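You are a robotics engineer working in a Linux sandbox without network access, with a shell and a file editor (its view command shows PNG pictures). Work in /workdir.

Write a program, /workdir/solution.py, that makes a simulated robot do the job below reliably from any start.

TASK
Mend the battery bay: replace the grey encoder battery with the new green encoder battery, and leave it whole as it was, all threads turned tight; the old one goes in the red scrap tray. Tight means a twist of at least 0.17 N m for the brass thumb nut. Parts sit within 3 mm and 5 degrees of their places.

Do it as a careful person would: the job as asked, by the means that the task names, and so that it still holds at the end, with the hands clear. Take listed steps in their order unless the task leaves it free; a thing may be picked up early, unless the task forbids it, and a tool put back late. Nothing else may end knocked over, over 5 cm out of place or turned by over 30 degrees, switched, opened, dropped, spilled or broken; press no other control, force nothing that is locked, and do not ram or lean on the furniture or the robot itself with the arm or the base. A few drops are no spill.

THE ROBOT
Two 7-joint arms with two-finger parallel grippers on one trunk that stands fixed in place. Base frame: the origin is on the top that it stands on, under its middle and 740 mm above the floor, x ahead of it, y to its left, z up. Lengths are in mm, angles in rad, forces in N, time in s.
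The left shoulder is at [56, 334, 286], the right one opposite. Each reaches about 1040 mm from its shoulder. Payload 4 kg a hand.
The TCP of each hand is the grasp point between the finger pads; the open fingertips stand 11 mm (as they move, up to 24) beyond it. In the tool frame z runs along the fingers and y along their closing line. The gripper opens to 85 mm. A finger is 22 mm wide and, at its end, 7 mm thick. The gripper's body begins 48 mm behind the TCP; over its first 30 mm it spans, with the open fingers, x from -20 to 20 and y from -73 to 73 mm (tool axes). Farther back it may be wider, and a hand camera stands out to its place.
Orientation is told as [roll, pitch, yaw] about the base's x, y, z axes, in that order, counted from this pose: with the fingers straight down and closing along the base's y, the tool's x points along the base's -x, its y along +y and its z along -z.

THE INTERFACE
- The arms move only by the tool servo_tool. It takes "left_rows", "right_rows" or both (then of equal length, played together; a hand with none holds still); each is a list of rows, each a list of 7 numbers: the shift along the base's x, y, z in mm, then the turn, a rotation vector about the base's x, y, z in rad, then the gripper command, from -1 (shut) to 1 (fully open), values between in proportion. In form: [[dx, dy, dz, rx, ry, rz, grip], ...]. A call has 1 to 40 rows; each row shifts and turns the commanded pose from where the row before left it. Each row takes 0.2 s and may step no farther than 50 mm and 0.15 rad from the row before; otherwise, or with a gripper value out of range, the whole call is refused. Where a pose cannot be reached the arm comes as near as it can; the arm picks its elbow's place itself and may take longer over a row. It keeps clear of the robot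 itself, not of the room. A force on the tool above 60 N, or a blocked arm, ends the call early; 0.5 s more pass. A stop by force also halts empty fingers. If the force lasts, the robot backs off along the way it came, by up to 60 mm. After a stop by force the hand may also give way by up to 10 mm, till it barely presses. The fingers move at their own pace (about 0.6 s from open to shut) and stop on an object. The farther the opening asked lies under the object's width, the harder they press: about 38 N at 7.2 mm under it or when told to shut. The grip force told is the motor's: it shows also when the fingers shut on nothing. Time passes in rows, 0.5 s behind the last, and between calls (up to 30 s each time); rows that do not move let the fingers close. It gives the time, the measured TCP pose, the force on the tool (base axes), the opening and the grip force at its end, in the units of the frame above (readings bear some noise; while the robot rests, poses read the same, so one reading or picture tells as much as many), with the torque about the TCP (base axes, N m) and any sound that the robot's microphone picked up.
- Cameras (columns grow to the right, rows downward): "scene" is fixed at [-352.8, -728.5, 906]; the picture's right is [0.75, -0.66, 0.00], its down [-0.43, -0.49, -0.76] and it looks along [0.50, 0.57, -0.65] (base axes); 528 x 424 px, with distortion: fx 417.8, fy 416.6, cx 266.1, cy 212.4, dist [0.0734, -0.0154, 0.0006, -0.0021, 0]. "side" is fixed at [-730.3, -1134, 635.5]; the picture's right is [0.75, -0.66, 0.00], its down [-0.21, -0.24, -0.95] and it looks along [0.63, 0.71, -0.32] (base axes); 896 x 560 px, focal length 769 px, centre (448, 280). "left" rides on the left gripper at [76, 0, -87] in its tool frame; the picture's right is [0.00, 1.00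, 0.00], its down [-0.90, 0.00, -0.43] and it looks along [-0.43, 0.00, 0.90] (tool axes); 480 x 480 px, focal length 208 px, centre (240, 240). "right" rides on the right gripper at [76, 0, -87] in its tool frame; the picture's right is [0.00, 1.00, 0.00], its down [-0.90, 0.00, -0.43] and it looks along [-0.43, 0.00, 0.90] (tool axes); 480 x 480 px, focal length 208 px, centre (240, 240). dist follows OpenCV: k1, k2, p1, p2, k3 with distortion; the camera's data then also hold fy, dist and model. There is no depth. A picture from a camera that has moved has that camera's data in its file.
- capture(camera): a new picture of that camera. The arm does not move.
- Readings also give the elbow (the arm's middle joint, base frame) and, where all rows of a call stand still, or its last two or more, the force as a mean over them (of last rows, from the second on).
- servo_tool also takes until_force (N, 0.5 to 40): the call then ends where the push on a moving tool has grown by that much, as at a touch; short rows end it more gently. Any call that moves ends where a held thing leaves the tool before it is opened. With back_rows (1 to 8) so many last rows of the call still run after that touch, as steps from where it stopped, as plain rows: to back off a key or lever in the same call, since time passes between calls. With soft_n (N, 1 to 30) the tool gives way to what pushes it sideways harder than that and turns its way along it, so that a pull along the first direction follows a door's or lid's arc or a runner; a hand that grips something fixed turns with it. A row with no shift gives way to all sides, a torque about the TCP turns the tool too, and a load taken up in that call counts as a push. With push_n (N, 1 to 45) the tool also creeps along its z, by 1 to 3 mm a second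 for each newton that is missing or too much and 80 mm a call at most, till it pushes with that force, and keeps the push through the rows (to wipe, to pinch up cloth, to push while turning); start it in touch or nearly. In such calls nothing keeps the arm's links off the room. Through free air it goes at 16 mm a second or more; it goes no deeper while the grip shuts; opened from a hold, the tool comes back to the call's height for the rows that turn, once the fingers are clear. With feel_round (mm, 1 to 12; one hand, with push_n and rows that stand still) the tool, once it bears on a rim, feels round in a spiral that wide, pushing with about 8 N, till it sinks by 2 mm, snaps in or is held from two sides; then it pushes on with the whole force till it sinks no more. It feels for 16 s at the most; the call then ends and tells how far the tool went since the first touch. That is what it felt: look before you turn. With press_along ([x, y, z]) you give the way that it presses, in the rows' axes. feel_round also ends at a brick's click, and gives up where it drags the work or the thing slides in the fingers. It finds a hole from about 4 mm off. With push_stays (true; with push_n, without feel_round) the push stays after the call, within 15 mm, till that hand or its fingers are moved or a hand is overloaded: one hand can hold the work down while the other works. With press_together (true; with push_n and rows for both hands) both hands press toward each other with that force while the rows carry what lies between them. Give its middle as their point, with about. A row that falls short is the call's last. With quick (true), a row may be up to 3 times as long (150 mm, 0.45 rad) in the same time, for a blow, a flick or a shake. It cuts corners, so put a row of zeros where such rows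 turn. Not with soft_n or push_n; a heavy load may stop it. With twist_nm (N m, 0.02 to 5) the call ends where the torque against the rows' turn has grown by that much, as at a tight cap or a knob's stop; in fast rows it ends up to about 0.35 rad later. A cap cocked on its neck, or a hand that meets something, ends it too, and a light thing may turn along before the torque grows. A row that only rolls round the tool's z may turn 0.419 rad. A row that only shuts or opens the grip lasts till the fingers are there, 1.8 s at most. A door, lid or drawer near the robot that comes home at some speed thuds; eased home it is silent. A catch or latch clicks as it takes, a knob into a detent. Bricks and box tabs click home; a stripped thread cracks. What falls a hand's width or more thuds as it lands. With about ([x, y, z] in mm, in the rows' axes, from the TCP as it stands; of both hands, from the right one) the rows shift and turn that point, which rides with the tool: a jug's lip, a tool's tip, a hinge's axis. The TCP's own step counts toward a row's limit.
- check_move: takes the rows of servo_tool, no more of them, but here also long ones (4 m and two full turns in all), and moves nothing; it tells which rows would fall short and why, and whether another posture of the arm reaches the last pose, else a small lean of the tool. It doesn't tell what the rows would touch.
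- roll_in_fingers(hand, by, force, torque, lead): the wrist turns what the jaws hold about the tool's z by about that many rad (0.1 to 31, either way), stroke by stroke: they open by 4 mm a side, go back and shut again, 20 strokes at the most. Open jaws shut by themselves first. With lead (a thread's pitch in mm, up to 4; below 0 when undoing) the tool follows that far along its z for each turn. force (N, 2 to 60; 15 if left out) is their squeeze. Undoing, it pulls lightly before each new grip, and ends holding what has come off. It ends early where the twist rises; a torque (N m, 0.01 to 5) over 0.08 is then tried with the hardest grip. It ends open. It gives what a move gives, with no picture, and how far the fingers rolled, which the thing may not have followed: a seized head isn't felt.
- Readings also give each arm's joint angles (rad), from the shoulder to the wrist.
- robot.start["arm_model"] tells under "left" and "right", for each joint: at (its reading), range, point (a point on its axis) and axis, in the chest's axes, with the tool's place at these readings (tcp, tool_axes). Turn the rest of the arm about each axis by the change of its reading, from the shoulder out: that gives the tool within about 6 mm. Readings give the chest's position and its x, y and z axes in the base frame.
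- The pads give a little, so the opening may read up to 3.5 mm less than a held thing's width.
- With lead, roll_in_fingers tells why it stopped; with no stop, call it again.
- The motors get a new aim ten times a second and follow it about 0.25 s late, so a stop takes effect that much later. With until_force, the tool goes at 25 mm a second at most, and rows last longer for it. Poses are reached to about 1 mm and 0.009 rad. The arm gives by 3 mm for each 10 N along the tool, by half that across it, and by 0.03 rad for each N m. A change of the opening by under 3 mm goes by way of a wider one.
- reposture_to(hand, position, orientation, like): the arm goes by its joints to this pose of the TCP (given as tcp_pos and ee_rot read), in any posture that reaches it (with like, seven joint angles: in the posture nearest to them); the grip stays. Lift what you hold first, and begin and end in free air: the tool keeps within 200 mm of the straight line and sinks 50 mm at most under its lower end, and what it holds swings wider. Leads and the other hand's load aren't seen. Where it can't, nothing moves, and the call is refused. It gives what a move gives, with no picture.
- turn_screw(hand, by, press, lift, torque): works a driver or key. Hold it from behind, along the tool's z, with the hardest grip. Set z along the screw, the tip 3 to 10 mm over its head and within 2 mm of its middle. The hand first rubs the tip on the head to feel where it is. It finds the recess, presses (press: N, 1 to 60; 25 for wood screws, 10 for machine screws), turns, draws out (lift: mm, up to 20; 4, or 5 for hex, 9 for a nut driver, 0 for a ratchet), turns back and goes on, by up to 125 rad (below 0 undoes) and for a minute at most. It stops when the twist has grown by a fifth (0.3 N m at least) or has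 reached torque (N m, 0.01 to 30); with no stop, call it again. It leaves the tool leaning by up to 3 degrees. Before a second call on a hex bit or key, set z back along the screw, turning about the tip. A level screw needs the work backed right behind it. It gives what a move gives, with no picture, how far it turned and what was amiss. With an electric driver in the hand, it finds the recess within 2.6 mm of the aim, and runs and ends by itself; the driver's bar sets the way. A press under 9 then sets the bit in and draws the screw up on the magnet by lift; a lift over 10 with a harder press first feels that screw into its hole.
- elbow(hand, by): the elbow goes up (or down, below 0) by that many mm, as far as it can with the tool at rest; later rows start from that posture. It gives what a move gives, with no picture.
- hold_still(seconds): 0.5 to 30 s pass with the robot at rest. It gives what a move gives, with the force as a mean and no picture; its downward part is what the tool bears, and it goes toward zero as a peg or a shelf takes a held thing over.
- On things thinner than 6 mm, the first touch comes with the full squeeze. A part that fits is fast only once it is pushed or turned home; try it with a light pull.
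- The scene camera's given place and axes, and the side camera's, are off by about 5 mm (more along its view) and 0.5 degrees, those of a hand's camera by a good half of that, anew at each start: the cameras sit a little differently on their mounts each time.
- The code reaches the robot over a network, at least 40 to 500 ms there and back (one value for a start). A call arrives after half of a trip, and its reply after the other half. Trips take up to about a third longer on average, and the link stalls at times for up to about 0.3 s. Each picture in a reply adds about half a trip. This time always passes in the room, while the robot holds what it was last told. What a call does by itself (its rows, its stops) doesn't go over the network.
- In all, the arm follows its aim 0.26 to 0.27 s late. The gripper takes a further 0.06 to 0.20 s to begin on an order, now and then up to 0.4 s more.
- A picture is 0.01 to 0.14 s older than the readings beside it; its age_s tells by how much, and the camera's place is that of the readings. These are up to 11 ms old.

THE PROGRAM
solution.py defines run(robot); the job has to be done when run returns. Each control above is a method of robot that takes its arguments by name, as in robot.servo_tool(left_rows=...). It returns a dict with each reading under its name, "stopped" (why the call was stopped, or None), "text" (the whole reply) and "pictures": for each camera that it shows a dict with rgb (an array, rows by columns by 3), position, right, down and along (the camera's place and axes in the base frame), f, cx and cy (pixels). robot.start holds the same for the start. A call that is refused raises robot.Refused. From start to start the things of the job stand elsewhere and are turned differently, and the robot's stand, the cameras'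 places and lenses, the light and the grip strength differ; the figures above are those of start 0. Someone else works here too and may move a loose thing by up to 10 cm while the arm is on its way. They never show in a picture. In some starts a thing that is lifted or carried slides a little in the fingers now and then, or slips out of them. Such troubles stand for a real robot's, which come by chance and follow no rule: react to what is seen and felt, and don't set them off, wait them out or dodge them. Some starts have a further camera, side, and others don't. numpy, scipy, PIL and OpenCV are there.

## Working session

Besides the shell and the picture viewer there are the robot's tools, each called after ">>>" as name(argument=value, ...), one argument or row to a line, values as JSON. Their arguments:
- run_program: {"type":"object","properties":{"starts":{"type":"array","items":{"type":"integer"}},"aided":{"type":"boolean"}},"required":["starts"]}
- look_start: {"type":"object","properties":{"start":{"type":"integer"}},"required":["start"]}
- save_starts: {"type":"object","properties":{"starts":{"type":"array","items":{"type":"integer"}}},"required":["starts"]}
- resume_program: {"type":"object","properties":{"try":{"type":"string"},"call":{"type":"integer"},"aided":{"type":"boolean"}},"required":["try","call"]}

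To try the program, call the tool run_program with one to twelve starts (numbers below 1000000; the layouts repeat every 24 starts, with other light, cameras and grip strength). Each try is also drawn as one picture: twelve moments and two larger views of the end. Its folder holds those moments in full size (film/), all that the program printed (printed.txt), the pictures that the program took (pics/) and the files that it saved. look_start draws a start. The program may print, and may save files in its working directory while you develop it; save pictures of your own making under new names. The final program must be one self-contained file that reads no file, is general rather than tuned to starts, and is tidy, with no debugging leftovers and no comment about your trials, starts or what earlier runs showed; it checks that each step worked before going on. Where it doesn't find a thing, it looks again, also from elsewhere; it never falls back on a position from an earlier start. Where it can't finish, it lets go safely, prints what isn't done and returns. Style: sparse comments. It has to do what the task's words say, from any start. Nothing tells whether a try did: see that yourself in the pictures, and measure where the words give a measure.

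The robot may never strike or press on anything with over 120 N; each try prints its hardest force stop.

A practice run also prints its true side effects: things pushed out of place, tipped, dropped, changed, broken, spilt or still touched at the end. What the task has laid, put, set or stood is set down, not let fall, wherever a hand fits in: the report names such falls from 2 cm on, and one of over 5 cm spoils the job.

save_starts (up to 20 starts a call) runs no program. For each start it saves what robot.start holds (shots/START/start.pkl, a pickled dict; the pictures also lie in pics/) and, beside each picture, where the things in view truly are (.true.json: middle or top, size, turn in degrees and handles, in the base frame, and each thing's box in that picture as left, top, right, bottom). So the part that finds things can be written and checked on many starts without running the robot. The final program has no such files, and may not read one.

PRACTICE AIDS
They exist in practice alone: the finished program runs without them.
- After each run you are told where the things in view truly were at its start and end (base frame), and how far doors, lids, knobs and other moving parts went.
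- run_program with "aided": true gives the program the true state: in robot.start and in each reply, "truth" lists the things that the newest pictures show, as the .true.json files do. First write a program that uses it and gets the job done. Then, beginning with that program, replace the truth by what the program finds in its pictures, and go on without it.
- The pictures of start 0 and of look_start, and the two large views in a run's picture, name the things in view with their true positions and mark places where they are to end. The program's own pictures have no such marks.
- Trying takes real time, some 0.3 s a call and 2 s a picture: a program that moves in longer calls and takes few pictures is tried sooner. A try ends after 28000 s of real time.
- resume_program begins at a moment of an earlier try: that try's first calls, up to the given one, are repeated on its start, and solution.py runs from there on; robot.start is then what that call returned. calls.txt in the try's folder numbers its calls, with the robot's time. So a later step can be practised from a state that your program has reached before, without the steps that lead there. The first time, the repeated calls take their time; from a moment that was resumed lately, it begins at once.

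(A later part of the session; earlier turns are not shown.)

>>> run_program(
  starts=[0,4,7,18],
  aided=true,
)

```text
start 0: the program ran to its end; ended at 607 s after 275 calls; force stops 0; side effects: none; picture: runs/012_start0/film.png
truly, at the start (base frame, mm): battery cover middle [115.0, 0.0, 87.0], turned -90.0 degrees; green encoder battery middle [43.0, -235.0, 13.0], turned -67.0 degrees; brass thumb nut middle [115.0, 56.0, 90.0], turned -90.0 degrees; brass thumb nut middle [115.0, -56.0, 90.0], turned -90.0 degrees; grey encoder battery middle [115.0, 0.0, 63.0], turned -90.0 degrees; gripper leaflet middle [214.0, -690.0, 133.0], turned -90.0 degrees; carton leaflet middle [234.0, 910.0, 133.0], turned -90.0 degrees; red tape gun middle [-86.0, 644.0, 29.0], turned 10.0 degrees
truly, at the end (base frame, mm): battery cover middle [181.0, -256.0, 10.0], turned -60.0 degrees; green encoder battery middle [43.0, -235.0, 13.0], turned -67.0 degrees; brass thumb nut middle [53.0, -145.0, 8.0], turned 95.0 degrees; brass thumb nut middle [117.0, -146.0, 8.0], turned 88.0 degrees; grey encoder battery middle [48.0, 164.0, 17.0], turned -79.0 degrees; gripper leaflet middle [214.0, -690.0, 133.0], turned -90.0 degrees; carton leaflet middle [234.0, 910.0, 133.0], turned -90.0 degrees; red tape gun middle [-86.0, 644.0, 29.0], turned 10.0 degrees
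Stopped: no hand fits round the green battery. Not done: fit the green battery; refit the cover; refit and tighten the right thumb nut; refit and tigh

start 4: the program ran to its end; ended at 1211 s after 617 calls; force stops 0; side effects: none; picture: runs/012_start4/film.png
truly, at the start (base frame, mm): battery cover middle [115.0, 0.0, 87.0], turned -90.0 degrees; green encoder battery middle [88.0, -133.0, 13.0], turned 97.0 degrees; brass thumb nut middle [115.0, 56.0, 90.0], turned -90.0 degrees; brass thumb nut middle [115.0, -56.0, 90.0], turned -90.0 degrees; grey encoder battery middle [115.0, 0.0, 63.0], turned -90.0 degrees; red scrap tray top [37.0, 196.0, 4.0], turned -75.0 degrees; gripper leaflet middle [214.0, -690.0, 133.0], turned -90.0 degrees; carton leaflet middle [234.0, 910.0, 133.0], turned -90.0 degrees; red tape gun middle [-86.0, 644.0, 29.0], turned 10.0 degrees
truly, at the end (base frame, mm): battery cover middle [114.0, 0.0, 86.0], turned -90.0 degrees; green encoder battery middle [115.0, 0.0, 63.0], turned -90.0 degrees; brass thumb nut middle [115.0, 56.0, 90.0], turned 144.0 degrees; brass thumb nut middle [115.0, -56.0, 90.0], turned -30.0 degrees; grey encoder battery middle [37.0, 198.0, 17.0], turned -76.0 degrees; red scrap tray top [37.0, 196.0, 4.0], turned -75.0 degrees; gripper leaflet middle [214.0, -690.0, 133.0], turned -90.0 degrees; carton leaflet middle [234.0, 910.0, 133.0], turned -90.0 degrees; red tape gun middle [-86.0, 644.0, 29.0], turned 10.0 degrees
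The battery bay is mended.

start 7: the program ran to its end; ended at 1420 s after 712 calls; force stops 0; side effects: none; picture: runs/012_start7/film.png
truly, at the start (base frame, mm): battery cover middle [115.0, 0.0, 87.0], turned -90.0 degrees; green encoder battery middle [43.0, -249.0, 13.0], turned 6.0 degrees; brass thumb nut middle [115.0, 56.0, 90.0], turned -90.0 degrees; brass thumb nut middle [115.0, -56.0, 90.0], turned -90.0 degrees; grey encoder battery middle [115.0, 0.0, 63.0], turned -90.0 degrees; red scrap tray top [59.0, 185.0, 4.0], turned -129.0 degrees; gripper leaflet middle [214.0, -690.0, 133.0], turned -90.0 degrees; carton leaflet middle [234.0, 910.0, 133.0], turned -90.0 degrees; red tape gun middle [-86.0, 644.0, 29.0], turned 10.0 degrees
truly, at the end (base frame, mm): battery cover middle [114.0, 1.0, 86.0], turned -90.0 degrees; green encoder battery middle [115.0, 0.0, 63.0], turned -90.0 degrees; brass thumb nut middle [115.0, 56.0, 90.0], turned 161.0 degrees; brass thumb nut middle [115.0, -56.0, 90.0], turned 143.0 degrees; grey encoder battery middle [57.0, 188.0, 17.0], turned -100.0 degrees; red scrap tray top [59.0, 185.0, 4.0], turned -129.0 degrees; gripper leaflet middle [214.0, -690.0, 133.0], turned -90.0 degrees; carton leaflet middle [234.0, 910.0, 133.0], turned -90.0 degrees; red tape gun middle [-86.0, 644.0, 29.0], turned 10.0 degrees
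The battery bay is mended.

start 18: the program ran to its end; ended at 1355 s after 674 calls; force stops 0; side effects: none; picture: runs/012_start18/film.png
truly, at the start (base frame, mm): battery cover middle [165.0, 0.0, 87.0], turned -90.0 degrees; green encoder battery middle [109.0, -195.0, 13.0], turned 143.0 degrees; brass thumb nut middle [165.0, 56.0, 90.0], turned -90.0 degrees; brass thumb nut middle [165.0, -56.0, 90.0], turned -90.0 degrees; grey encoder battery middle [165.0, 0.0, 63.0], turned -90.0 degrees; red scrap tray top [113.0, 171.0, 4.0], turned -101.0 degrees; gripper leaflet middle [264.0, -690.0, 133.0], turned -90.0 degrees; jaw sensor middle [55.0, -540.0, 14.0], turned -90.0 degrees; blue air fitting middle [60.0, -470.0, 13.0], turned -90.0 degrees; spacer bush middle [-15.0, -540.0, 8.0], turned -180.0 degrees; knurled nut middle [-10.0, -470.0, 8.0], turned -90.0 degrees; battery leaflet middle [315.0, -90.0, 128.0], turned -93.0 degrees; sliding jaw middle [-85.0, -543.0, 19.0], turned 90.0 degrees; gripper finger middle [-85.0, -471.0, 26.0], turned 90.0 degrees; scrap tray middle [113.0, 171.0, 13.0], turned -101.0 degrees
truly, at the end (base frame, mm): battery cover middle [165.0, 1.0, 86.0], turned -90.0 degrees; green encoder battery middle [165.0, 0.0, 63.0], turned -90.0 degrees; brass thumb nut middle [165.0, 56.0, 90.0], turned 122.0 degrees; brass thumb nut middle [165.0, -56.0, 90.0], turned 118.0 degrees; grey encoder battery middle [114.0, 173.0, 17.0], turned -101.0 degrees; red scrap tray top [113.0, 171.0, 4.0], turned -101.0 degrees; gripper leaflet middle [264.0, -690.0, 133.0], turned -90.0 degrees; red tape gun middle [-36.0, 644.0, 29.0], turned 10.0 degrees; jaw sensor middle [55.0, -540.0, 14.0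], turned -90.0 degrees
Setback: the fingers did not get the green battery
Setback: the green battery is not where it was
The battery bay is mended.
```

```bash
cd /workdir; ls runs/012_start4; cat > dev/lg.sh <<'E'
#!/bin/bash
# lg.sh run from to : log lines by call number
awk -v a=$2 -v b=$3 '{ if ($1 ~ /^[0-9]+$/) n=$1; if (n>=a && n<=b) print }' /workdir/runs/$1/log.txt | sed 's/the force on the tool changed by as much.*/TOUCH/; s/ (left hand)//; s/ (right hand)//; s/fetch_upright\///; s/fetch\///' | cut -c1-${4:-200}
E
chmod +x dev/lg.sh; grep -n "calibrate\|sight" runs/012_start4/log.txt | grep -v " 0.0 0" | cut -c1-90 | awk 'NR%2==1' | head -30; grep -v "stroke" runs/012_start4/log.txt | grep "fit_battery\|fit_cover" | sed 's/the force on the tool changed by as much.*/TOUCH/; s/fetch_upright\/fetch\///' | cut -c1-190
```

```text
calls.txt
film
film.png
log.txt
pics
pics.pkl
printed.txt
solution.py
17:     calibrate [ 4.53 -1.63  3.7   0.06  0.01  0.24] [115.08  -0.68   0.  ] -89.59
19:     sight scrap tray 0.98 [ 34.9 196.5  12.5] 104.7 up [0. 0. 1.] 0.0s
21:     sight scrap tray 0.95 [ 36.  196.3  12.5] 105.5 up [0. 0. 1.] 0.0s
23:     sight scrap tray 0.72 [ 36.  195.5  12.5] 105.2 up [0. 0. 1.] 0.0s
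45:     calibrate [-0.29 -3.3   2.69  0.08 -0.47  0.12] [115.04   0.57   0.  ] -90.04
47:     sight scrap tray 0.96 [ 36.8 197.2  12.5] 105.2 up [0. 0. 1.] 0.0s
49:     sight scrap tray 0.98 [ 37.5 196.5  12.5] 104.7 up [0. 0. 1.] 0.0s
51:     sight scrap tray 0.7 [ 36.9 195.9  12.5] 104.8 up [0. 0. 1.] 0.0s
53:     sight scrap tray 0.77 [ 37.4 198.4  12.5] 104.3 up [0. 0. 1.] 0.0s
55:     sight scrap tray 0.42 [ 55.  173.   12.5] 27.0 up [0. 0. 1.] 0.0s
151:     sight right thumb nut 0.85 [ 128.9 -207.7    8. ] -0.0 up [0. 0. 1.] 0.0s
257:     sight left thumb nut 0.84 [  34.4 -191.     8. ] -0.0 up [0. 0. 1.] 0.0s
283:     sight cover 0.88 [145.9 175.5  12. ] -89.0 up [0. 0. 1.] 0.3s
319:     sight green battery 0.98 [  88.4 -132.3   12.5] 96.6 up [0. 0. 1.] 0.0s
353:     sight cover 0.9 [145.9 175.2  12. ] -89.1 up [0. 0. 1.] 0.3s
388:     sight right thumb nut 0.81 [ 129.6 -207.9    8. ] -0.0 up [0. 0. 1.] 0.0s
523:     sight left thumb nut 0.98 [  35.8 -190.4    8. ] -0.0 up [0. 0. 1.] 0.0s
274 t552 R fit_battery/take/use/rest/travel/move p 165.9,-120.7,341.2 r 0.2,0.1,14.4 q 0.0,0.0,1.4,2.3 F -0.5,-0.5,0.5 T -0.04,-0.03,0.02 w 66.0 
275 t562 R fit_battery/take/use/rest/travel/swing p 165.4,-120.1,339.4 r -0.2,0.0,179.9 q 0.0,0.0,1.4,-1.1 F -0.5,0.0,0.1 T 0.00,0.03,0.00 w 66.0 
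276 t566 R fit_battery/take/use/rest/walk/swing p 214.9,-330.2,420.2 r 0.0,-0.2,90.0 q -0.0,-0.0,1.7,-1.5 F 0.0,0.5,-0.3 T -0.01,0.01,0.03 w 66.0 
277 t569 R fit_battery/take/use/rest/walk/swing p 179.5,-520.1,410.2 r 0.2,-0.2,45.2 q 0.0,0.0,1.6,-1.3 F 0.2,-0.5,0.6 T 0.01,-0.03,-0.03 w 66.0 
278 t571 R fit_battery/take/use/rest/walk/swing p 149.3,-740.2,399.2 r 0.2,-0.2,-0.3 q 0.1,-0.0,1.6,-1.8 F 1.1,-0.4,0.5 T 0.01,0.01,0.00 w 66.0 
279 t573 L fit_battery/take/use/walk/swing p 179.7,519.2,410.0 r 0.2,-0.2,-45.1 q 0.0,0.0,1.6,-1.3 F -0.7,-0.1,-0.1 T 0.03,0.01,0.00 w 37.3 
280 t577 L fit_battery/take/use/walk/swing p 215.2,329.9,420.6 r 0.2,0.0,-89.8 q -0.0,-0.0,1.7,-1.6 F 0.1,-0.2,0.1 T -0.01,-0.01,0.01 w 37.3 
281 t580 L fit_battery/take/use/walk/swing p 165.2,120.0,339.5 r -0.2,-0.1,180.0 q 0.0,0.0,1.4,-1.1 F -0.5,0.8,-0.6 T 0.01,0.02,-0.02 w 37.3 
282 t582 L fit_battery/take/grip p 165.3,120.1,339.5 r -0.2,-0.1,-180.0 q 0.0,0.0,1.4,-1.1 F 0.0,0.6,-0.3 T -0.01,0.00,0.02 w 65.3 
283 t591 L fit_battery/take/travel/swing p 164.9,119.9,339.1 r -0.1,-0.2,7.5 q -0.0,0.0,1.4,1.9 F -0.6,-0.8,-0.2 T 0.04,0.00,0.00 w 65.3 
284 t594 L fit_battery/take/travel/move p 87.5,-134.0,151.9 r 0.2,0.2,7.1 q -0.2,0.1,0.9,1.4 F 0.1,-0.4,0.3 T 0.00,0.01,0.00 w 65.3 
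285 fit_battery/take/confirm/look PIC cov[147,176,10]y-90.0t0 gre[88,-133,13]y97.0t0 bra[35,-191,8]y90.0t0 bra[130,-209,8]y93.0t0 gre[37,198,17]y-76.0t0 red[37,196,4]y-75.0tNone scr[37,196,1
286 t596 L fit_battery/take/move p 87.6,-132.3,74.9 r -0.1,-0.2,6.7 q -0.2,0.1,0.7,1.4 F -0.9,0.1,-0.1 T 0.02,0.03,-0.01 w 65.3 
287 fit_battery/take/confirm/look PIC cov[147,176,10]y-90.0t0 gre[88,-133,13]y97.0t0 bra[35,-191,8]y90.0t0 bra[130,-209,8]y93.0t0 gre[37,198,17]y-76.0t0 red[37,196,4]y-75.0tNone scr[37,196,1
288 t597 L fit_battery/take/descend/move p 88.2,-131.9,58.6 r 0.2,0.2,7.2 q -0.2,0.2,0.7,1.4 F -0.1,0.7,0.0 T -0.03,0.00,-0.02 w 65.3 
289 t600 L fit_battery/take/descend/touch p 89.0,-132.5,34.3 r -0.2,-0.1,7.7 q -0.1,0.2,0.6,1.4 F 0.0,-0.7,0.7 T 0.00,-0.02,0.00 w 65.3 
290 t600 L fit_battery/take/descend/move p 88.0,-132.3,34.3 r 0.2,0.1,7.3 q -0.1,0.2,0.6,1.4 F -0.3,-0.5,0.3 T 0.06,0.04,-0.04 w 65.3 
291 t602 L fit_battery/take/grip p 87.8,-132.1,34.7 r 0.0,0.1,7.3 q -0.1,0.2,0.6,1.4 F 0.4,-0.8,0.5 T -0.01,-0.01,-0.02 w 51.9 
292 t604 L fit_battery/take/lift/move p 87.7,-132.5,153.1 r 0.0,0.1,7.3 q -0.2,0.1,0.9,1.4 F -0.2,1.5,-0.3 T -0.02,0.02,0.02 w 51.9 
293 t613 L fit_battery/insert/carry/travel/swing p 87.7,-132.4,153.4 r 0.0,-0.2,179.7 q 0.0,-0.0,0.9,-1.5 F -0.2,0.1,-0.6 T -0.03,-0.02,-0.01 w 51.9 
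294 t614 L fit_battery/insert/carry/travel/move p 115.3,1.7,150.5 r 0.3,0.1,-179.8 q 0.0,0.0,0.7,-1.4 F 0.5,1.8,-0.8 T -0.03,0.03,-0.03 w 51.9 
295 fit_battery/insert/look PIC cov[147,176,10]y-90.0t0 gre[115,2,128]y-90.0t0 bra[35,-191,8]y90.0t0 bra[130,-209,8]y93.0t0 gre[37,198,17]y-76.0t0 red[37,196,4]y-75.0tNone scr[37,196,13]y-75
296 t617 L fit_battery/insert/move p 114.3,0.0,97.9 r 0.0,0.2,-179.9 q 0.0,0.0,0.6,-1.4 F 0.2,-0.4,-0.2 T 0.02,0.01,0.01 w 51.9 
297 t617 L fit_battery/insert/move p 114.5,0.2,96.3 r -0.4,-0.2,-179.8 q -0.0,-0.0,0.6,-1.4 F 0.2,0.0,-0.7 T 0.01,-0.02,0.00 w 51.9 
298 t618 L fit_battery/insert/move p 114.4,0.3,96.1 r 0.0,0.1,179.7 q 0.0,0.0,0.6,-1.4 F -0.5,-0.5,-0.5 T 0.00,-0.04,-0.01 w 51.9 
299 t619 L fit_battery/insert/move p 115.4,1.4,96.2 r -0.1,0.1,179.7 q 0.0,0.0,0.6,-1.4 F -0.9,0.5,-0.7 T -0.03,0.00,-0.01 w 51.9 
300 t620 L fit_battery/insert/move p 114.5,0.5,96.9 r 0.3,-0.2,-179.8 q -0.0,-0.0,0.6,-1.4 F -0.2,-0.1,0.0 T 0.01,-0.01,-0.02 w 51.9 
301 t623 L fit_battery/insert/touch p 115.5,-0.0,84.8 r -0.1,0.0,-179.9 q 0.0,0.0,0.5,-1.4 F 1.4,-2.5,-2.7 T 0.01,-0.04,-0.02 w 51.9 STOP row 10 (left hand): TOUCH
302 t625 L fit_battery p 115.5,-0.0,84.8 r -0.1,0.0,-179.9 q 0.0,-0.0,0.5,-1.4 F 1.0,4.5,19.0 T 0.15,0.02,-0.02 w 51.9 
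303 t626 L fit_battery/leave_seated/release/grip p 115.5,0.1,84.8 r -0.1,-0.1,-179.9 q 0.0,-0.0,0.5,-1.4 F -0.6,0.7,0.4 T -0.02,-0.01,-0.03 w 66.1 
304 t628 L fit_battery/leave_seated/move p 114.8,-0.3,144.1 r 0.0,0.0,-179.9 q -0.0,0.0,0.7,-1.4 F -0.3,0.2,1.1 T 0.02,0.00,0.00 w 66.1 
305 t629 L fit_battery/leave_seated/move p 114.6,0.4,152.9 r 0.0,0.0,-179.9 q -0.0,0.0,0.8,-1.4 F -0.3,0.4,0.4 T 0.01,0.00,0.01 w 66.1 
306 fit_battery/leave_seated/look PIC cov[147,176,10]y-90.0t0 gre[115,0,63]y-90.0t0 bra[35,-191,8]y90.0t0 bra[130,-209,8]y93.0t0 gre[37,198,17]y-76.0t0 red[37,196,4]y-75.0tNone scr[37,196,13
307 t632 L fit_cover/take/use/rest/travel/move p 166.3,118.7,339.7 r 0.1,0.0,-179.9 q 0.1,0.0,1.4,-1.1 F 0.2,-0.4,0.3 T 0.02,0.01,-0.02 w 66.1 
308 t636 L fit_cover/take/use/rest/walk/swing p 214.7,330.3,419.8 r -0.3,0.0,-89.8 q -0.0,-0.0,1.7,-1.6 F 0.2,0.5,0.7 T 0.03,-0.01,0.05 w 66.1 
309 t639 L fit_cover/take/use/rest/walk/swing p 179.9,519.9,410.2 r -0.2,-0.2,-45.3 q 0.0,0.0,1.6,-1.3 F -0.1,-0.4,0.7 T -0.04,0.00,0.00 w 66.1 
310 t642 L fit_cover/take/use/rest/walk/swing p 148.9,740.4,399.9 r -0.2,-0.3,0.0 q 0.1,-0.0,1.6,-1.8 F -0.6,0.0,-0.3 T 0.02,-0.08,0.01 w 66.1 
311 t644 R fit_cover/take/use/walk/swing p 179.9,-519.6,409.7 r -0.2,0.3,45.2 q 0.0,0.0,1.6,-1.3 F -0.6,0.5,-0.9 T 0.01,0.03,-0.01 w 66.0 
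312 t647 R fit_cover/take/use/walk/swing p 215.1,-329.6,419.6 r 0.1,0.2,89.7 q -0.0,-0.0,1.7,-1.6 F -0.1,-0.3,-0.9 T -0.01,-0.05,0.02 w 66.0 
313 t651 R fit_cover/take/use/walk/swing p 164.5,-119.9,339.3 r 0.0,-0.2,179.9 q 0.0,0.0,1.4,-1.1 F 0.1,-1.1,0.7 T 0.01,-0.04,-0.02 w 66.0 
314 t652 R fit_cover/take/grip p 164.6,-120.1,339.3 r 0.0,-0.2,179.9 q 0.0,-0.0,1.4,-1.1 F 0.3,-0.1,-0.2 T -0.01,0.00,0.04 w 26.8 
315 t657 R fit_cover/take/travel/swing p 164.3,-119.7,339.5 r 0.1,0.1,-89.1 q 0.0,0.0,1.4,0.5 F 0.2,-0.7,-0.7 T 0.01,-0.02,0.00 w 26.8 
316 t660 R fit_cover/take/travel/move p 144.6,176.1,151.4 r 0.1,-0.1,-89.2 q -0.1,0.1,1.0,0.1 F 0.3,0.5,-0.2 T -0.03,0.00,-0.02 w 26.8 
317 fit_cover/take/confirm/look PIC cov[147,176,10]y-90.0t0 gre[115,0,63]y-90.0t0 bra[35,-191,8]y90.0t0 bra[130,-209,8]y93.0t0 gre[37,198,17]y-76.0t0 red[37,196,4]y-75.0tNone scr[37,196,13]y
318 t663 R fit_cover/take/move p 147.6,173.4,70.3 r -0.2,-0.1,-88.7 q -0.1,0.1,0.8,0.1 F 0.1,0.3,0.2 T 0.03,-0.02,-0.02 w 26.8 
319 fit_cover/take/confirm/look PIC cov[147,176,10]y-90.0t0 gre[115,0,63]y-90.0t0 bra[35,-191,8]y90.0t0 bra[130,-209,8]y93.0t0 gre[37,198,17]y-76.0t0 red[37,196,4]y-75.0tNone scr[37,196,13]y
320 t664 R fit_cover/take/descend/move p 146.7,175.6,55.0 r -0.2,0.0,-89.5 q -0.1,0.1,0.8,0.1 F 0.1,1.2,0.0 T -0.04,0.02,-0.01 w 26.8 
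321 t667 R fit_cover/take/descend/touch p 145.8,174.3,32.2 r 0.2,0.3,-89.0 q -0.1,0.1,0.7,0.1 F 0.2,-0.1,0.2 T 0.01,0.04,-0.02 w 26.8 
322 t668 R fit_cover/take/descend/move p 145.4,174.3,30.7 r -0.2,-0.1,-89.5 q -0.1,0.1,0.7,0.1 F 0.0,-0.7,1.1 T -0.03,0.03,0.02 w 26.8 
323 t668 R fit_cover/take/descend/move p 146.4,175.2,30.8 r 0.1,0.3,-89.5 q -0.1,0.1,0.7,0.1 F 0.2,0.9,0.5 T -0.02,0.02,-0.02 w 26.8 
324 t669 R fit_cover/take/descend/move p 147.0,174.2,31.1 r 0.1,-0.4,-89.0 q -0.1,0.1,0.7,0.1 F 0.1,0.3,-0.5 T 0.00,0.00,-0.02 w 26.8 
325 t670 R fit_cover/take/descend/move p 145.7,174.4,31.0 r -0.2,0.0,-89.5 q -0.1,0.1,0.7,0.1 F -0.1,0.0,-0.2 T 0.00,-0.01,0.02 w 26.8 
326 t672 R fit_cover/take/grip p 145.2,175.0,31.3 r 0.0,0.2,-89.6 q -0.1,0.1,0.7,0.1 F -0.1,-1.4,-0.1 T 0.00,-0.01,0.00 w 14.0 
327 t674 R fit_cover/take/lift/move p 145.1,175.5,151.4 r 0.0,0.1,-89.6 q -0.1,0.1,1.0,0.1 F -0.3,0.0,-0.7 T 0.00,-0.01,0.04 w 14.0 
328 t676 R fit_cover/insert/carry/travel/move p 116.3,-2.8,153.6 r 0.0,0.2,-89.6 q -0.2,0.1,0.8,0.1 F 0.3,0.3,-0.2 T 0.00,-0.01,0.00 w 14.0 
329 fit_cover/insert/look PIC cov[116,-1,132]y-90.0t0 gre[115,0,63]y-90.0t0 bra[35,-191,8]y90.0t0 bra[130,-209,8]y93.0t0 gre[37,198,17]y-76.0t0 red[37,196,4]y-75.0tNone scr[37,196,13]y-75.0t
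330 t677 R fit_cover/insert/move p 114.9,-0.7,128.3 r 0.0,0.0,-89.5 q -0.2,0.1,0.7,0.1 F 0.8,-0.2,-0.5 T 0.00,0.01,0.03 w 14.0 
331 t678 R fit_cover/insert/move p 114.8,-0.6,130.3 r 0.0,0.1,-89.5 q -0.2,0.1,0.7,0.1 F 0.4,0.9,-0.9 T 0.00,-0.02,0.01 w 14.0 
332 t679 R fit_cover/insert/move p 115.5,-1.6,129.8 r 0.0,0.0,-89.5 q -0.2,0.1,0.7,0.1 F -0.5,-0.7,-1.8 T 0.00,-0.02,0.00 w 14.0 
333 t680 R fit_cover/insert/move p 114.9,-0.8,130.5 r 0.0,0.1,-89.5 q -0.2,0.1,0.7,0.1 F 0.5,-0.3,-0.5 T 0.00,0.03,0.02 w 14.0 
334 t681 R fit_cover/insert/move p 114.8,-1.0,128.8 r 0.0,-0.4,-89.9 q -0.2,0.1,0.7,0.1 F 0.5,-0.2,-1.6 T -0.03,-0.02,-0.01 w 14.0 
335 t684 R fit_cover/insert/touch p 115.5,-0.8,113.6 r 0.0,-0.2,-89.9 q -0.2,0.1,0.6,0.1 F 0.4,-0.6,0.3 T 0.05,0.01,-0.03 w 14.0 STOP row 13 (right hand): TOUCH
336 t688 R fit_cover/insert p 114.3,-2.2,108.0 r 0.1,0.0,-89.9 q -0.2,0.1,0.6,0.1 F 0.6,-0.4,0.7 T 0.06,-0.01,-0.01 w 14.0 STOP row 3 (right hand): it sank and bears again, or is held from t
337 t690 R fit_cover/leave_seated/release/grip p 114.3,-2.0,107.9 r 0.1,0.0,-89.9 q -0.2,0.1,0.6,0.1 F 0.2,0.1,-0.3 T 0.00,0.02,0.02 w 27.6 
338 t691 R fit_cover/leave_seated/move p 114.7,-1.6,151.7 r 0.1,0.1,-89.9 q -0.2,0.1,0.8,0.1 F 0.2,-0.8,0.5 T 0.03,-0.01,0.02 w 27.6 
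339 fit_cover/leave_seated/look PIC cov[114,0,87]y-90.0t0 gre[115,0,63]y-90.0t0 bra[35,-191,8]y90.0t0 bra[130,-209,8]y93.0t0 gre[37,198,17]y-76.0t0 red[37,196,4]y-75.0tNone scr[37,196,13]y-7
```

View /workdir/runs/012_start4/film.png

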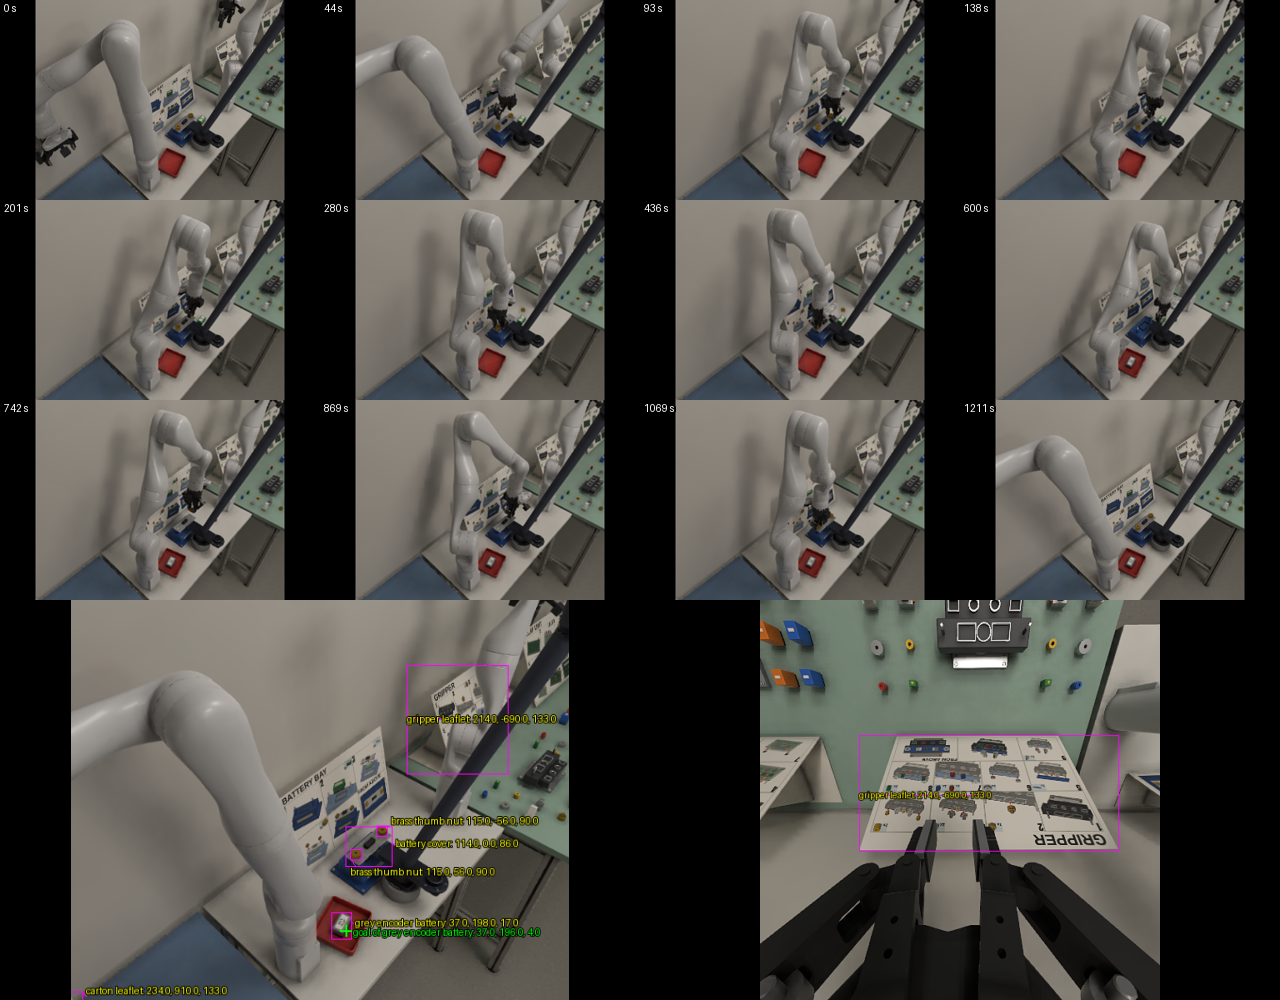

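```bash
cd /workdir; sed -i 's/the force on the tool changed by as much/the force on the tool chang/' dev/lg.sh; dev/lg.sh 012_start4 356 480 170 | grep -v "stroke/move\|stroke/grip\|PIC" | grep -v "fit_nut/stroke p .* w 3[34]" | sed 's/fit_nut\///; s/ q [^ ]*//'; echo; dev/lg.sh 012_start4 40 56 150 | sed 's/ q [^ ]*//'
```

```text
356 t730 L start_nut/take/descend/move p 128.8,-209.0,27.7 r 0.0,0.0,-180.0 F 0.2,-0.6,0.4 T 0.00,0.01,-0.01 w 36.8 
357 t731 L start_nut/take/descend/move p 129.7,-208.3,26.6 r 0.0,0.0,-180.0 F 1.1,-0.2,0.0 T 0.00,0.01,-0.01 w 36.8 
358 t732 L start_nut/take/grip p 129.7,-208.2,26.6 r 0.0,0.0,-180.0 F 0.5,-0.1,0.3 T -0.01,0.02,0.00 w 24.9 
359 t734 L start_nut/take/lift/move p 129.5,-207.1,153.5 r -0.1,-0.1,-180.0 F 0.1,0.2,-0.5 T 0.02,0.01,0.00 w 24.9 
360 t736 L start_nut/insert/carry/travel/move p 117.3,-57.2,152.3 r 0.0,0.0,-180.0 F -0.6,-0.5,-0.5 T -0.01,0.00,0.00 w 24.9 
361 t742 L start_nut/insert/carry/travel/swing p 115.1,-56.0,151.8 r -0.2,-0.1,89.9 F 0.4,0.4,-0.1 T 0.02,-0.02,0.00 w 24.9 
363 t743 L start_nut/insert/move p 115.1,-55.7,127.1 r 0.2,0.2,90.0 F -0.2,0.0,-0.8 T 0.03,0.01,-0.02 w 24.9 
364 t744 L start_nut/insert/move p 114.6,-55.4,126.2 r -0.1,-0.1,90.0 F 0.0,-0.3,-1.0 T 0.00,0.02,0.02 w 24.9 
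365 t745 L start_nut/insert/move p 115.4,-56.4,127.2 r -0.1,-0.1,90.0 F -1.0,0.1,-0.2 T -0.02,-0.05,0.03 w 24.9 
366 t746 L start_nut/insert/move p 114.4,-55.3,126.8 r 0.2,0.2,90.0 F -0.4,0.0,-0.3 T -0.01,0.00,-0.01 w 24.9 
367 t747 L start_nut/insert/move p 115.5,-56.5,126.9 r 0.0,0.0,90.0 F -0.4,0.0,0.0 T -0.01,0.01,0.02 w 24.9 
368 t749 L start_nut/insert/touch p 115.0,-55.9,114.5 r 0.0,0.0,89.9 F -1.7,-1.8,-0.4 T -0.04,0.07,0.02 w 24.9 STOP row 9: TOUCH
369 t757 L start_nut p 114.9,-55.9,111.4 r -0.2,-0.2,0.3 F -0.3,-3.1,2.4 T -0.08,0.05,0.03 w 24.5 
377 t773 L stroke p 115.4,-55.9,114.6 r -0.4,-0.2,0.4 F -0.9,1.0,5.3 T 0.03,0.00,0.02 w 24.5 
383 t787 L stroke p 115.3,-55.9,113.6 r -0.1,0.1,-0.2 F 2.4,-1.1,4.6 T 0.08,-0.02,-0.03 w 23.3 
388 t798 L stroke p 114.9,-56.0,113.7 r 0.1,0.3,-0.8 F -2.9,-3.0,-0.2 T 0.04,-0.03,0.04 w 23.3 
393 t810 L stroke p 114.8,-55.9,113.5 r -0.3,0.1,-0.3 F 0.0,-4.1,0.7 T -0.10,-0.08,0.00 w 23.2 
398 t822 L stroke p 115.7,-56.0,112.5 r -0.1,0.0,-0.3 F 1.5,-2.5,0.7 T 0.02,-0.01,0.01 w 23.1 
404 t834 L stroke p 114.6,-56.1,112.2 r -0.1,0.0,-0.1 F -2.1,-2.1,-0.2 T 0.04,-0.01,0.02 w 23.3 
409 t845 L stroke p 114.9,-56.0,110.8 r -0.3,0.0,-0.1 F 1.7,-4.1,0.6 T 0.01,-0.03,0.00 w 23.4 
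415 t858 L stroke p 115.2,-55.6,110.6 r -0.4,-0.1,-0.1 F -0.4,-5.2,0.1 T -0.08,0.06,-0.01 w 23.0 
420 t869 L stroke p 114.0,-55.9,111.3 r -0.3,0.2,-0.5 F -1.5,-2.1,0.1 T -0.01,0.04,0.06 w 23.1 
426 t882 L stroke p 115.1,-56.1,110.8 r 0.0,0.0,-0.1 F 0.1,-0.6,-2.7 T -0.02,0.02,0.03 w 23.3 
431 t896 L stroke p 114.9,-55.9,109.2 r 0.0,-0.1,-0.1 F 1.4,-3.5,0.1 T 0.08,-0.02,0.04 w 23.0 
436 t905 L stroke p 115.4,-56.4,109.4 r 0.2,0.0,154.4 F -0.6,-1.2,0.1 T -0.02,0.00,-0.04 w 23.2 STOP row 5: the torque grew by the amount aske
437 t906 L tighten/grip p 115.4,-56.4,109.4 r 0.2,0.0,154.5 F -0.5,-0.5,0.7 T 0.03,0.00,-0.05 w 23.2 
438 t907 L tighten p 115.4,-56.4,109.4 r 0.2,0.0,152.4 F -0.6,-0.9,-0.1 T 0.01,-0.03,0.08 w 23.2 
439 t908 L tighten p 115.4,-56.5,109.4 r 0.2,0.0,150.2 F 1.3,-1.7,-0.4 T 0.01,-0.06,0.19 w 23.2 
440 t909 L tighten p 115.4,-56.5,109.4 r 0.1,0.0,147.4 F 3.1,-1.7,-0.5 T 0.09,-0.10,0.11 w 23.2 
441 t910 L tighten p 115.3,-56.5,109.4 r 0.1,0.0,145.2 F 0.1,-1.4,0.4 T -0.10,0.14,0.26 w 23.2 
442 t911 L tighten/twist p 115.3,-56.5,109.4 r 0.1,0.1,144.8 F 0.6,-0.4,0.3 T -0.04,0.12,0.10 w 23.2 
443 t912 L tighten/twist p 115.3,-56.5,109.4 r 0.1,0.1,144.7 F 0.5,-0.3,-0.5 T -0.04,0.13,0.20 w 23.2 
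444 t913 L tighten/twist p 115.3,-56.5,109.4 r 0.1,0.0,144.7 F -0.1,0.0,0.8 T 0.00,0.08,0.04 w 23.2 
445 t914 L tighten/twist p 115.3,-56.5,109.4 r 0.1,0.0,144.7 F -0.4,-0.7,-0.3 T 0.14,-0.16,-0.08 w 23.2 
446 t915 L tighten p 115.3,-56.5,109.4 r 0.1,0.0,142.7 F -3.2,-2.0,-0.7 T 0.01,-0.11,0.12 w 23.2 
447 t916 L tighten p 115.3,-56.6,109.4 r 0.1,0.0,140.0 F 0.0,-0.6,-0.3 T 0.00,0.18,0.22 w 23.2 
448 t917 L tighten p 115.3,-56.6,109.4 r 0.1,0.0,137.9 F 0.0,-0.7,0.1 T -0.05,0.06,0.39 w 23.2 
449 t918 L tighten/twist p 115.3,-56.6,109.4 r 0.0,0.0,137.3 F 0.1,-0.4,0.3 T -0.03,-0.20,-0.02 w 23.2 
450 t919 L tighten/twist p 115.3,-56.6,109.4 r 0.1,0.0,137.2 F -0.6,-1.6,0.1 T 0.03,-0.21,-0.05 w 23.2 
451 t920 L tighten/twist p 115.3,-56.6,109.4 r 0.1,0.0,137.2 F 0.0,-0.4,0.5 T -0.10,-0.12,0.02 w 23.2 
452 t922 L tighten/twist p 115.3,-56.6,109.4 r 0.0,0.0,137.2 F -0.2,-0.3,3.4 T 0.16,0.13,0.14 w 23.2 
453 t922 L tighten p 115.3,-56.6,109.4 r 0.1,0.0,135.2 F -0.2,-0.3,-0.6 T 0.04,0.06,0.34 w 23.2 
454 t924 L tighten/twist p 115.3,-56.7,109.4 r 0.0,0.0,134.8 F -1.4,0.0,-0.3 T -0.13,0.11,0.12 w 23.2 
455 t925 L tighten/twist p 115.3,-56.7,109.4 r 0.0,0.0,134.7 F -0.4,0.8,-0.4 T -0.20,0.13,0.08 w 23.2 
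456 t926 L tighten/twist p 115.3,-56.7,109.4 r 0.0,0.0,134.7 F 0.1,0.6,2.1 T -0.02,0.18,0.26 w 23.2 
457 t927 L tighten/twist p 115.3,-56.6,109.4 r 0.1,0.0,134.7 F -0.2,0.1,-0.4 T 0.22,-0.07,0.07 w 23.2 
458 t928 L tighten p 115.3,-56.7,109.4 r 0.1,0.0,132.8 F -1.4,0.6,0.6 T 0.00,-0.09,0.49 w 23.2 
459 t929 L tighten/twist p 115.3,-56.7,109.3 r 0.0,0.0,132.3 F -0.5,-0.6,-0.4 T 0.19,0.01,0.08 w 23.2 
460 t930 L tighten/twist p 115.3,-56.7,109.3 r 0.0,0.0,132.2 F 0.6,0.8,2.5 T 0.04,0.10,0.35 w 23.2 
461 t931 L tighten/twist p 115.3,-56.7,109.3 r 0.0,0.0,132.2 F -0.7,1.6,2.2 T -0.13,0.25,0.22 w 23.2 
462 t932 L tighten/twist p 115.3,-56.7,109.3 r 0.1,0.0,132.2 F 0.2,-1.1,-0.3 T -0.12,-0.03,-0.02 w 23.2 
463 t934 L tighten p 115.2,-56.7,109.3 r 0.0,0.0,130.5 F -0.7,0.1,0.2 T -0.04,0.15,0.48 w 23.2 
464 t935 L tighten/twist p 115.2,-56.7,109.3 r 0.0,0.0,130.1 F -1.2,-0.9,1.6 T 0.20,-0.06,0.07 w 23.2 
465 t936 L tighten/twist p 115.2,-56.7,109.3 r 0.0,0.0,130.0 F 0.1,-0.7,-0.5 T -0.08,0.21,0.27 w 23.2 
466 t937 L tighten/twist p 115.2,-56.7,109.3 r 0.1,-0.1,130.0 F -0.8,1.2,1.1 T -0.01,-0.13,0.14 w 23.2 
467 t938 L tighten/twist p 115.2,-56.7,109.3 r 0.1,-0.1,129.9 F -0.2,-1.2,-0.3 T 0.02,0.15,0.18 w 23.2 
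468 t939 L tighten p 115.3,-56.7,109.3 r 0.1,-0.1,128.0 F 0.2,-0.1,0.1 T -0.08,0.17,0.57 w 23.2 
469 t940 L tighten/twist p 115.2,-56.7,109.3 r 0.0,-0.1,127.6 F -0.4,-0.5,-0.2 T -0.08,0.09,0.41 w 23.2 
470 t941 L tighten/twist p 115.2,-56.7,109.3 r 0.1,-0.1,127.5 F -1.9,0.3,-0.2 T 0.05,-0.04,0.04 w 23.2 
471 t942 L tighten/twist p 115.2,-56.7,109.3 r 0.1,-0.1,127.4 F 0.3,-0.1,0.1 T -0.17,0.12,0.35 w 23.2 
472 t944 L tighten/twist p 115.3,-56.7,109.3 r 0.1,-0.1,127.4 F -1.5,-0.4,0.4 T 0.02,-0.22,0.03 w 23.2 
473 t945 L tighten p 115.3,-56.8,109.3 r 0.1,-0.1,125.7 F -1.0,-0.8,0.2 T -0.05,0.12,0.61 w 23.2 
474 t946 L tighten/twist p 115.2,-56.8,109.3 r 0.1,-0.1,125.2 F -1.4,0.1,1.2 T -0.02,0.27,0.37 w 23.7 
475 t947 L tighten/twist p 115.2,-56.7,109.2 r 0.1,-0.1,125.1 F -1.0,-0.2,0.0 T 0.02,-0.05,0.42 w 23.7 
476 t948 L tighten/twist p 115.2,-56.7,109.2 r 0.1,-0.1,125.1 F -0.1,0.5,0.1 T 0.05,-0.19,0.08 w 23.2 
477 t949 L tighten/twist p 115.2,-56.7,109.2 r 0.1,-0.1,125.0 F 0.1,-0.2,-0.4 T -0.07,0.10,0.48 w 23.2 
478 t951 L tighten/grip p 115.2,-56.7,109.2 r 0.1,-0.1,124.5 F 0.2,0.1,0.7 T -0.03,-0.01,0.00 w 34.4 
479 t952 L draw_back/move p 116.8,-56.1,151.9 r 0.2,-0.1,124.5 F 0.2,-0.3,-0.3 T 0.00,0.00,0.01 w 34.4 
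480 t954 L start_nut/take/grip p 116.7,-56.0,151.4 r 0.1,-0.1,124.5 F 0.4,-0.4,-0.3 T -0.01,-0.02,0.03 w 37.1 

40 t94 L remove_nut/stroke/descend/move p 115.1,-55.5,108.5 r 0.0,0.1,90.0 F 0.2,0.9,-0.1 T 0.03,-0.02,0.00 w 33.5 
41 t96 L remove_nut/stroke p 115.0,-56.3,109.4 r -0.1,-0.1,-0.2 F 0.3,-0.1,-0.4 T -0.01,-0.02,0.03 w 33.5 
42 t97 L remove_nut/stroke/move p 114.8,-55.5,108.3 r 0.2,0.2,0.3 F 0.5,0.3,-0.3 T 0.00,-0.02,-0.02 w 33.5 
43 t98 L remove_nut/stroke/move p 115.2,-55.5,109.3 r -0.1,-0.1,-0.1 F 0.0,0.4,-0.3 T -0.01,-0.01,-0.01 w 33.5 
44 t99 L remove_nut/stroke/grip p 115.5,-55.9,109.6 r -0.3,-0.1,0.0 F 0.5,-1.9,-0.3 T -0.08,0.02,0.01 w 24.7 
45 t103 L remove_nut/stroke p 114.4,-56.2,110.1 r -0.3,-0.1,-180.0 F -2.2,-1.5,2.0 T 0.05,-0.01,-0.02 w 24.7 
46 t104 L remove_nut/stroke/grip p 115.3,-55.3,109.0 r -0.3,-0.1,-180.0 F -0.7,-0.1,0.2 T -0.01,0.02,-0.03 w 33.6 
47 t108 L remove_nut/stroke p 115.1,-55.8,109.5 r -0.2,-0.1,-0.3 F -0.2,0.5,-1.0 T -0.02,0.03,-0.08 w 33.6 
48 t109 L remove_nut/stroke/grip p 115.4,-55.8,109.3 r -0.2,-0.1,-0.2 F 0.2,0.5,-0.3 T -0.01,-0.02,-0.04 w 24.9 
49 t113 L remove_nut/stroke p 114.6,-55.9,109.8 r -0.2,-0.2,180.0 F -1.0,-1.8,0.3 T 0.06,0.03,-0.02 w 24.9 
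50 t114 L remove_nut/stroke/grip p 115.4,-55.3,109.9 r -0.2,-0.2,180.0 F -0.1,-0.4,-0.2 T -0.02,0.02,0.00 w 34.0 
51 t118 L remove_nut/stroke p 114.8,-55.2,108.9 r -0.2,-0.1,-0.2 F 0.1,-0.3,-0.3 T -0.03,0.01,0.01 w 34.0 
52 t119 L remove_nut/stroke/move p 115.6,-55.3,110.1 r -0.2,-0.1,0.0 F 0.4,0.0,-0.6 T 0.01,-0.01,-0.02 w 34.0 
53 t120 L remove_nut/stroke/grip p 115.7,-55.8,110.2 r 0.1,0.2,0.1 F 1.7,-1.3,-0.6 T 0.05,-0.01,-0.05 w 24.6 
54 t124 L remove_nut/stroke p 114.5,-55.9,110.9 r 0.2,0.0,-179.7 F -0.5,-0.3,2.8 T 0.04,-0.03,0.00 w 24.6 
55 t125 L remove_nut/stroke/grip p 114.5,-55.9,109.7 r 0.1,0.0,-179.7 F 0.8,0.1,0.3 T 0.04,0.05,0.00 w 33.9 
56 t129 L remove_nut/stroke p 115.3,-55.7,110.7 r 0.3,0.1,-0.4 F -0.3,0.3,-0.3 T 0.02,0.03,0.01 w 33.9 
```

```bash
cd /workdir; grep -B16 -A8 "## Setback: the fingers" runs/012_start18/log.txt | sed 's/fit_battery\/fetch_upright\/fetch\///; s/cov\[[^ ]* //; s/ bra.*//; s/ T [^ ]*//' | cut -c1-150; echo; grep "fit_battery" runs/012_start7/log.txt | grep -v "PIC\|use/" | sed 's/fit_battery\/fetch_upright\///; s/ F .*//; s/lay_aside\///' | awk 'NR<=3 || NR%3==0' | head -12
```

```text
274 t612 L take/use/walk/swing p 164.7,119.7,339.8 r -0.3,-0.1,180.0 q 0.0,0.0,1.4,-1.1 F 0.1,0.5,0.9 w 27.3 
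275 t613 L take/grip p 164.9,119.8,340.0 r -0.2,-0.1,-180.0 q 0.0,0.0,1.4,-1.1 F 0.3,-0.3,-0.2 w 43.2 
276 t625 L take/travel/swing p 164.6,119.7,339.8 r -0.2,0.1,-36.2 q 0.0,0.0,1.4,2.7 F 0.6,0.6,-0.8 w 43.2 
277 t628 L take/travel/move p 107.3,-193.9,151.2 r 0.4,0.1,-36.7 q -0.2,0.1,1.1,2.2 F 0.9,0.2,0.6 w 43.2 
278 take/confirm/look PIC gre[109,-195,13]y143.0t0
     sight green battery 0.98 [ 109.2 -194.9   12.5] 143.3 up [0. 0. 1.] 0.1s
279 t630 L take/move p 110.3,-194.4,75.6 r -0.2,0.1,-36.6 q -0.1,0.1,0.9,2.2 F -0.1,-0.2,0.2 w 43.2 
280 take/confirm/look PIC gre[109,-195,13]y143.0t0
     sight green battery 0.98 [ 108.8 -194.8   12.5] 143.4 up [0. 0. 1.] 0.0s
281 t632 L take/descend/move p 108.4,-195.4,60.1 r -0.1,-0.1,-36.6 q -0.1,0.1,0.8,2.2 F 0.9,0.1,-0.7 w 43.2 
282 t633 L take/descend/move p 109.7,-194.7,57.8 r -0.1,-0.2,-36.6 q -0.1,0.1,0.8,2.2 F -0.1,-0.7,0.3 w 43.2 
283 t635 L take/descend/touch p 109.7,-195.5,33.7 r -0.1,-0.2,-36.6 q -0.1,0.1,0.8,2.2 F -0.5,-0.5,0.0 w 43.2 
284 t636 L take/descend/move p 108.7,-194.4,34.4 r 0.4,0.2,-36.6 q -0.1,0.1,0.8,2.2 F -0.1,-1.1,-0.4 w 43.2 
285 t637 L take/descend/move p 108.8,-194.3,34.3 r 0.0,0.3,-36.6 q -0.1,0.1,0.8,2.2 F 0.1,-0.2,0.5 w 43.2 
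286 t638 L take/grip p 109.3,-194.7,34.6 r -0.1,0.0,-36.6 q -0.1,0.1,0.8,2.2 F 0.7,-0.1,-0.2 w 20.0 
287 t640 L take/grip p 109.3,-194.6,34.5 r -0.1,0.0,-36.6 q -0.1,0.1,0.8,2.2 F 1.0,-0.4,0.5 w 43.3 
## Setback: the fingers did not get the green battery
288 t643 L draw_back/move p 108.2,-194.9,153.8 r -0.1,0.0,-36.6 q -0.1,0.1,1.0,2.2 F -0.4,-0.3,1.5 w 43.3 
289 take/confirm/look PIC gre[130,-248,13]y147.0t0
     sight green battery 0.98 [ 129.6 -247.8   12.5] 147.0 up [0. 0. 1.] 0.1s
## Setback: the green battery is not where it was
290 t646 L fit_battery/fetch_upright/lay_aside/fetch/take/grip p 108.3,-195.0,153.5 r -0.1,0.0,-36.6 q -0.1,0.1,1.0,2.2 F 0.1,0.0,-0.1 w 65.3 
291 t649 L fit_battery/fetch_upright/lay_aside/fetch/take/travel/move p 165.4,1.8,151.2 r -0.2,0.0,-36.6 q -0.2,0.1,0.8,2.4 F -0.4,0.2,0.5 w 65.3 
292 t663 L fit_battery/fetch_upright/lay_aside/fetch/take/travel/swing p 165.6,-0.1,151.9 r 0.2,0.0,-123.3 q 0.0,-0.0,0.8,-2.2 F 0.2,0.4,0.2 w 65.3 
293 t665 L fit_battery/fetch_upright/lay_aside/fetch/take/travel/move p 148.5,-216.3,151.1 r -0.4,-14.9,-122.8 q -0.1,-0.2,0.8,-2.2 F -0.1,0.0,0.3 w 6

286 t642 L fetch/take/grip p 164.7,120.0,339.4 r -0.2,0.1,-179.9 q 0.0,0.0,1.4,-1.1
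287 t647 L fetch/take/travel/swing p 164.5,119.8,339.6 r 0.0,-0.1,96.7 q 0.0,0.0,1.4,0.3
288 t651 L fetch/take/travel/move p 33.4,-170.0,152.0 r 0.0,30.1,96.2 q 0.1,0.6,0.1,-0.8
293 t656 L fetch/take/descend/move p 40.9,-225.2,57.2 r 0.1,30.3,95.4 q 0.2,0.6,-0.1,-0.8
296 t660 L fetch/take/descend/move p 42.6,-236.6,35.3 r 0.1,30.4,95.4 q 0.3,0.5,-0.1,-0.8
299 t665 L fetch/take/lift/move p 37.5,-171.1,150.3 r 0.0,30.0,95.0 q 0.1,0.5,0.1,-0.7
302 t673 L set_down/carry/travel/move p 123.7,-122.3,152.3 r -0.2,29.9,59.9 q -0.6,-0.5,0.3,1.3
306 t682 L set_down/release/grip p 91.1,-179.9,35.1 r 0.0,30.3,60.0 q -0.6,-0.4,-0.0,1.3
310 t696 L fetch/take/travel/swing p 122.4,-122.6,151.7 r 0.2,0.0,-119.6 q 0.0,-0.0,0.9,-2.5
315 t702 L fetch/take/descend/move p 83.0,-192.0,57.7 r 0.2,0.0,-120.3 q 0.0,-0.0,0.8,-2.6
318 t706 L fetch/take/descend/move p 84.5,-190.5,34.3 r -0.3,0.2,-120.3 q 0.0,-0.0,0.8,-2.5
321 t710 L fetch/take/descend/move p 84.3,-190.7,34.9 r -0.3,0.2,-119.8 q 0.0,-0.0,0.8,-2.6
```

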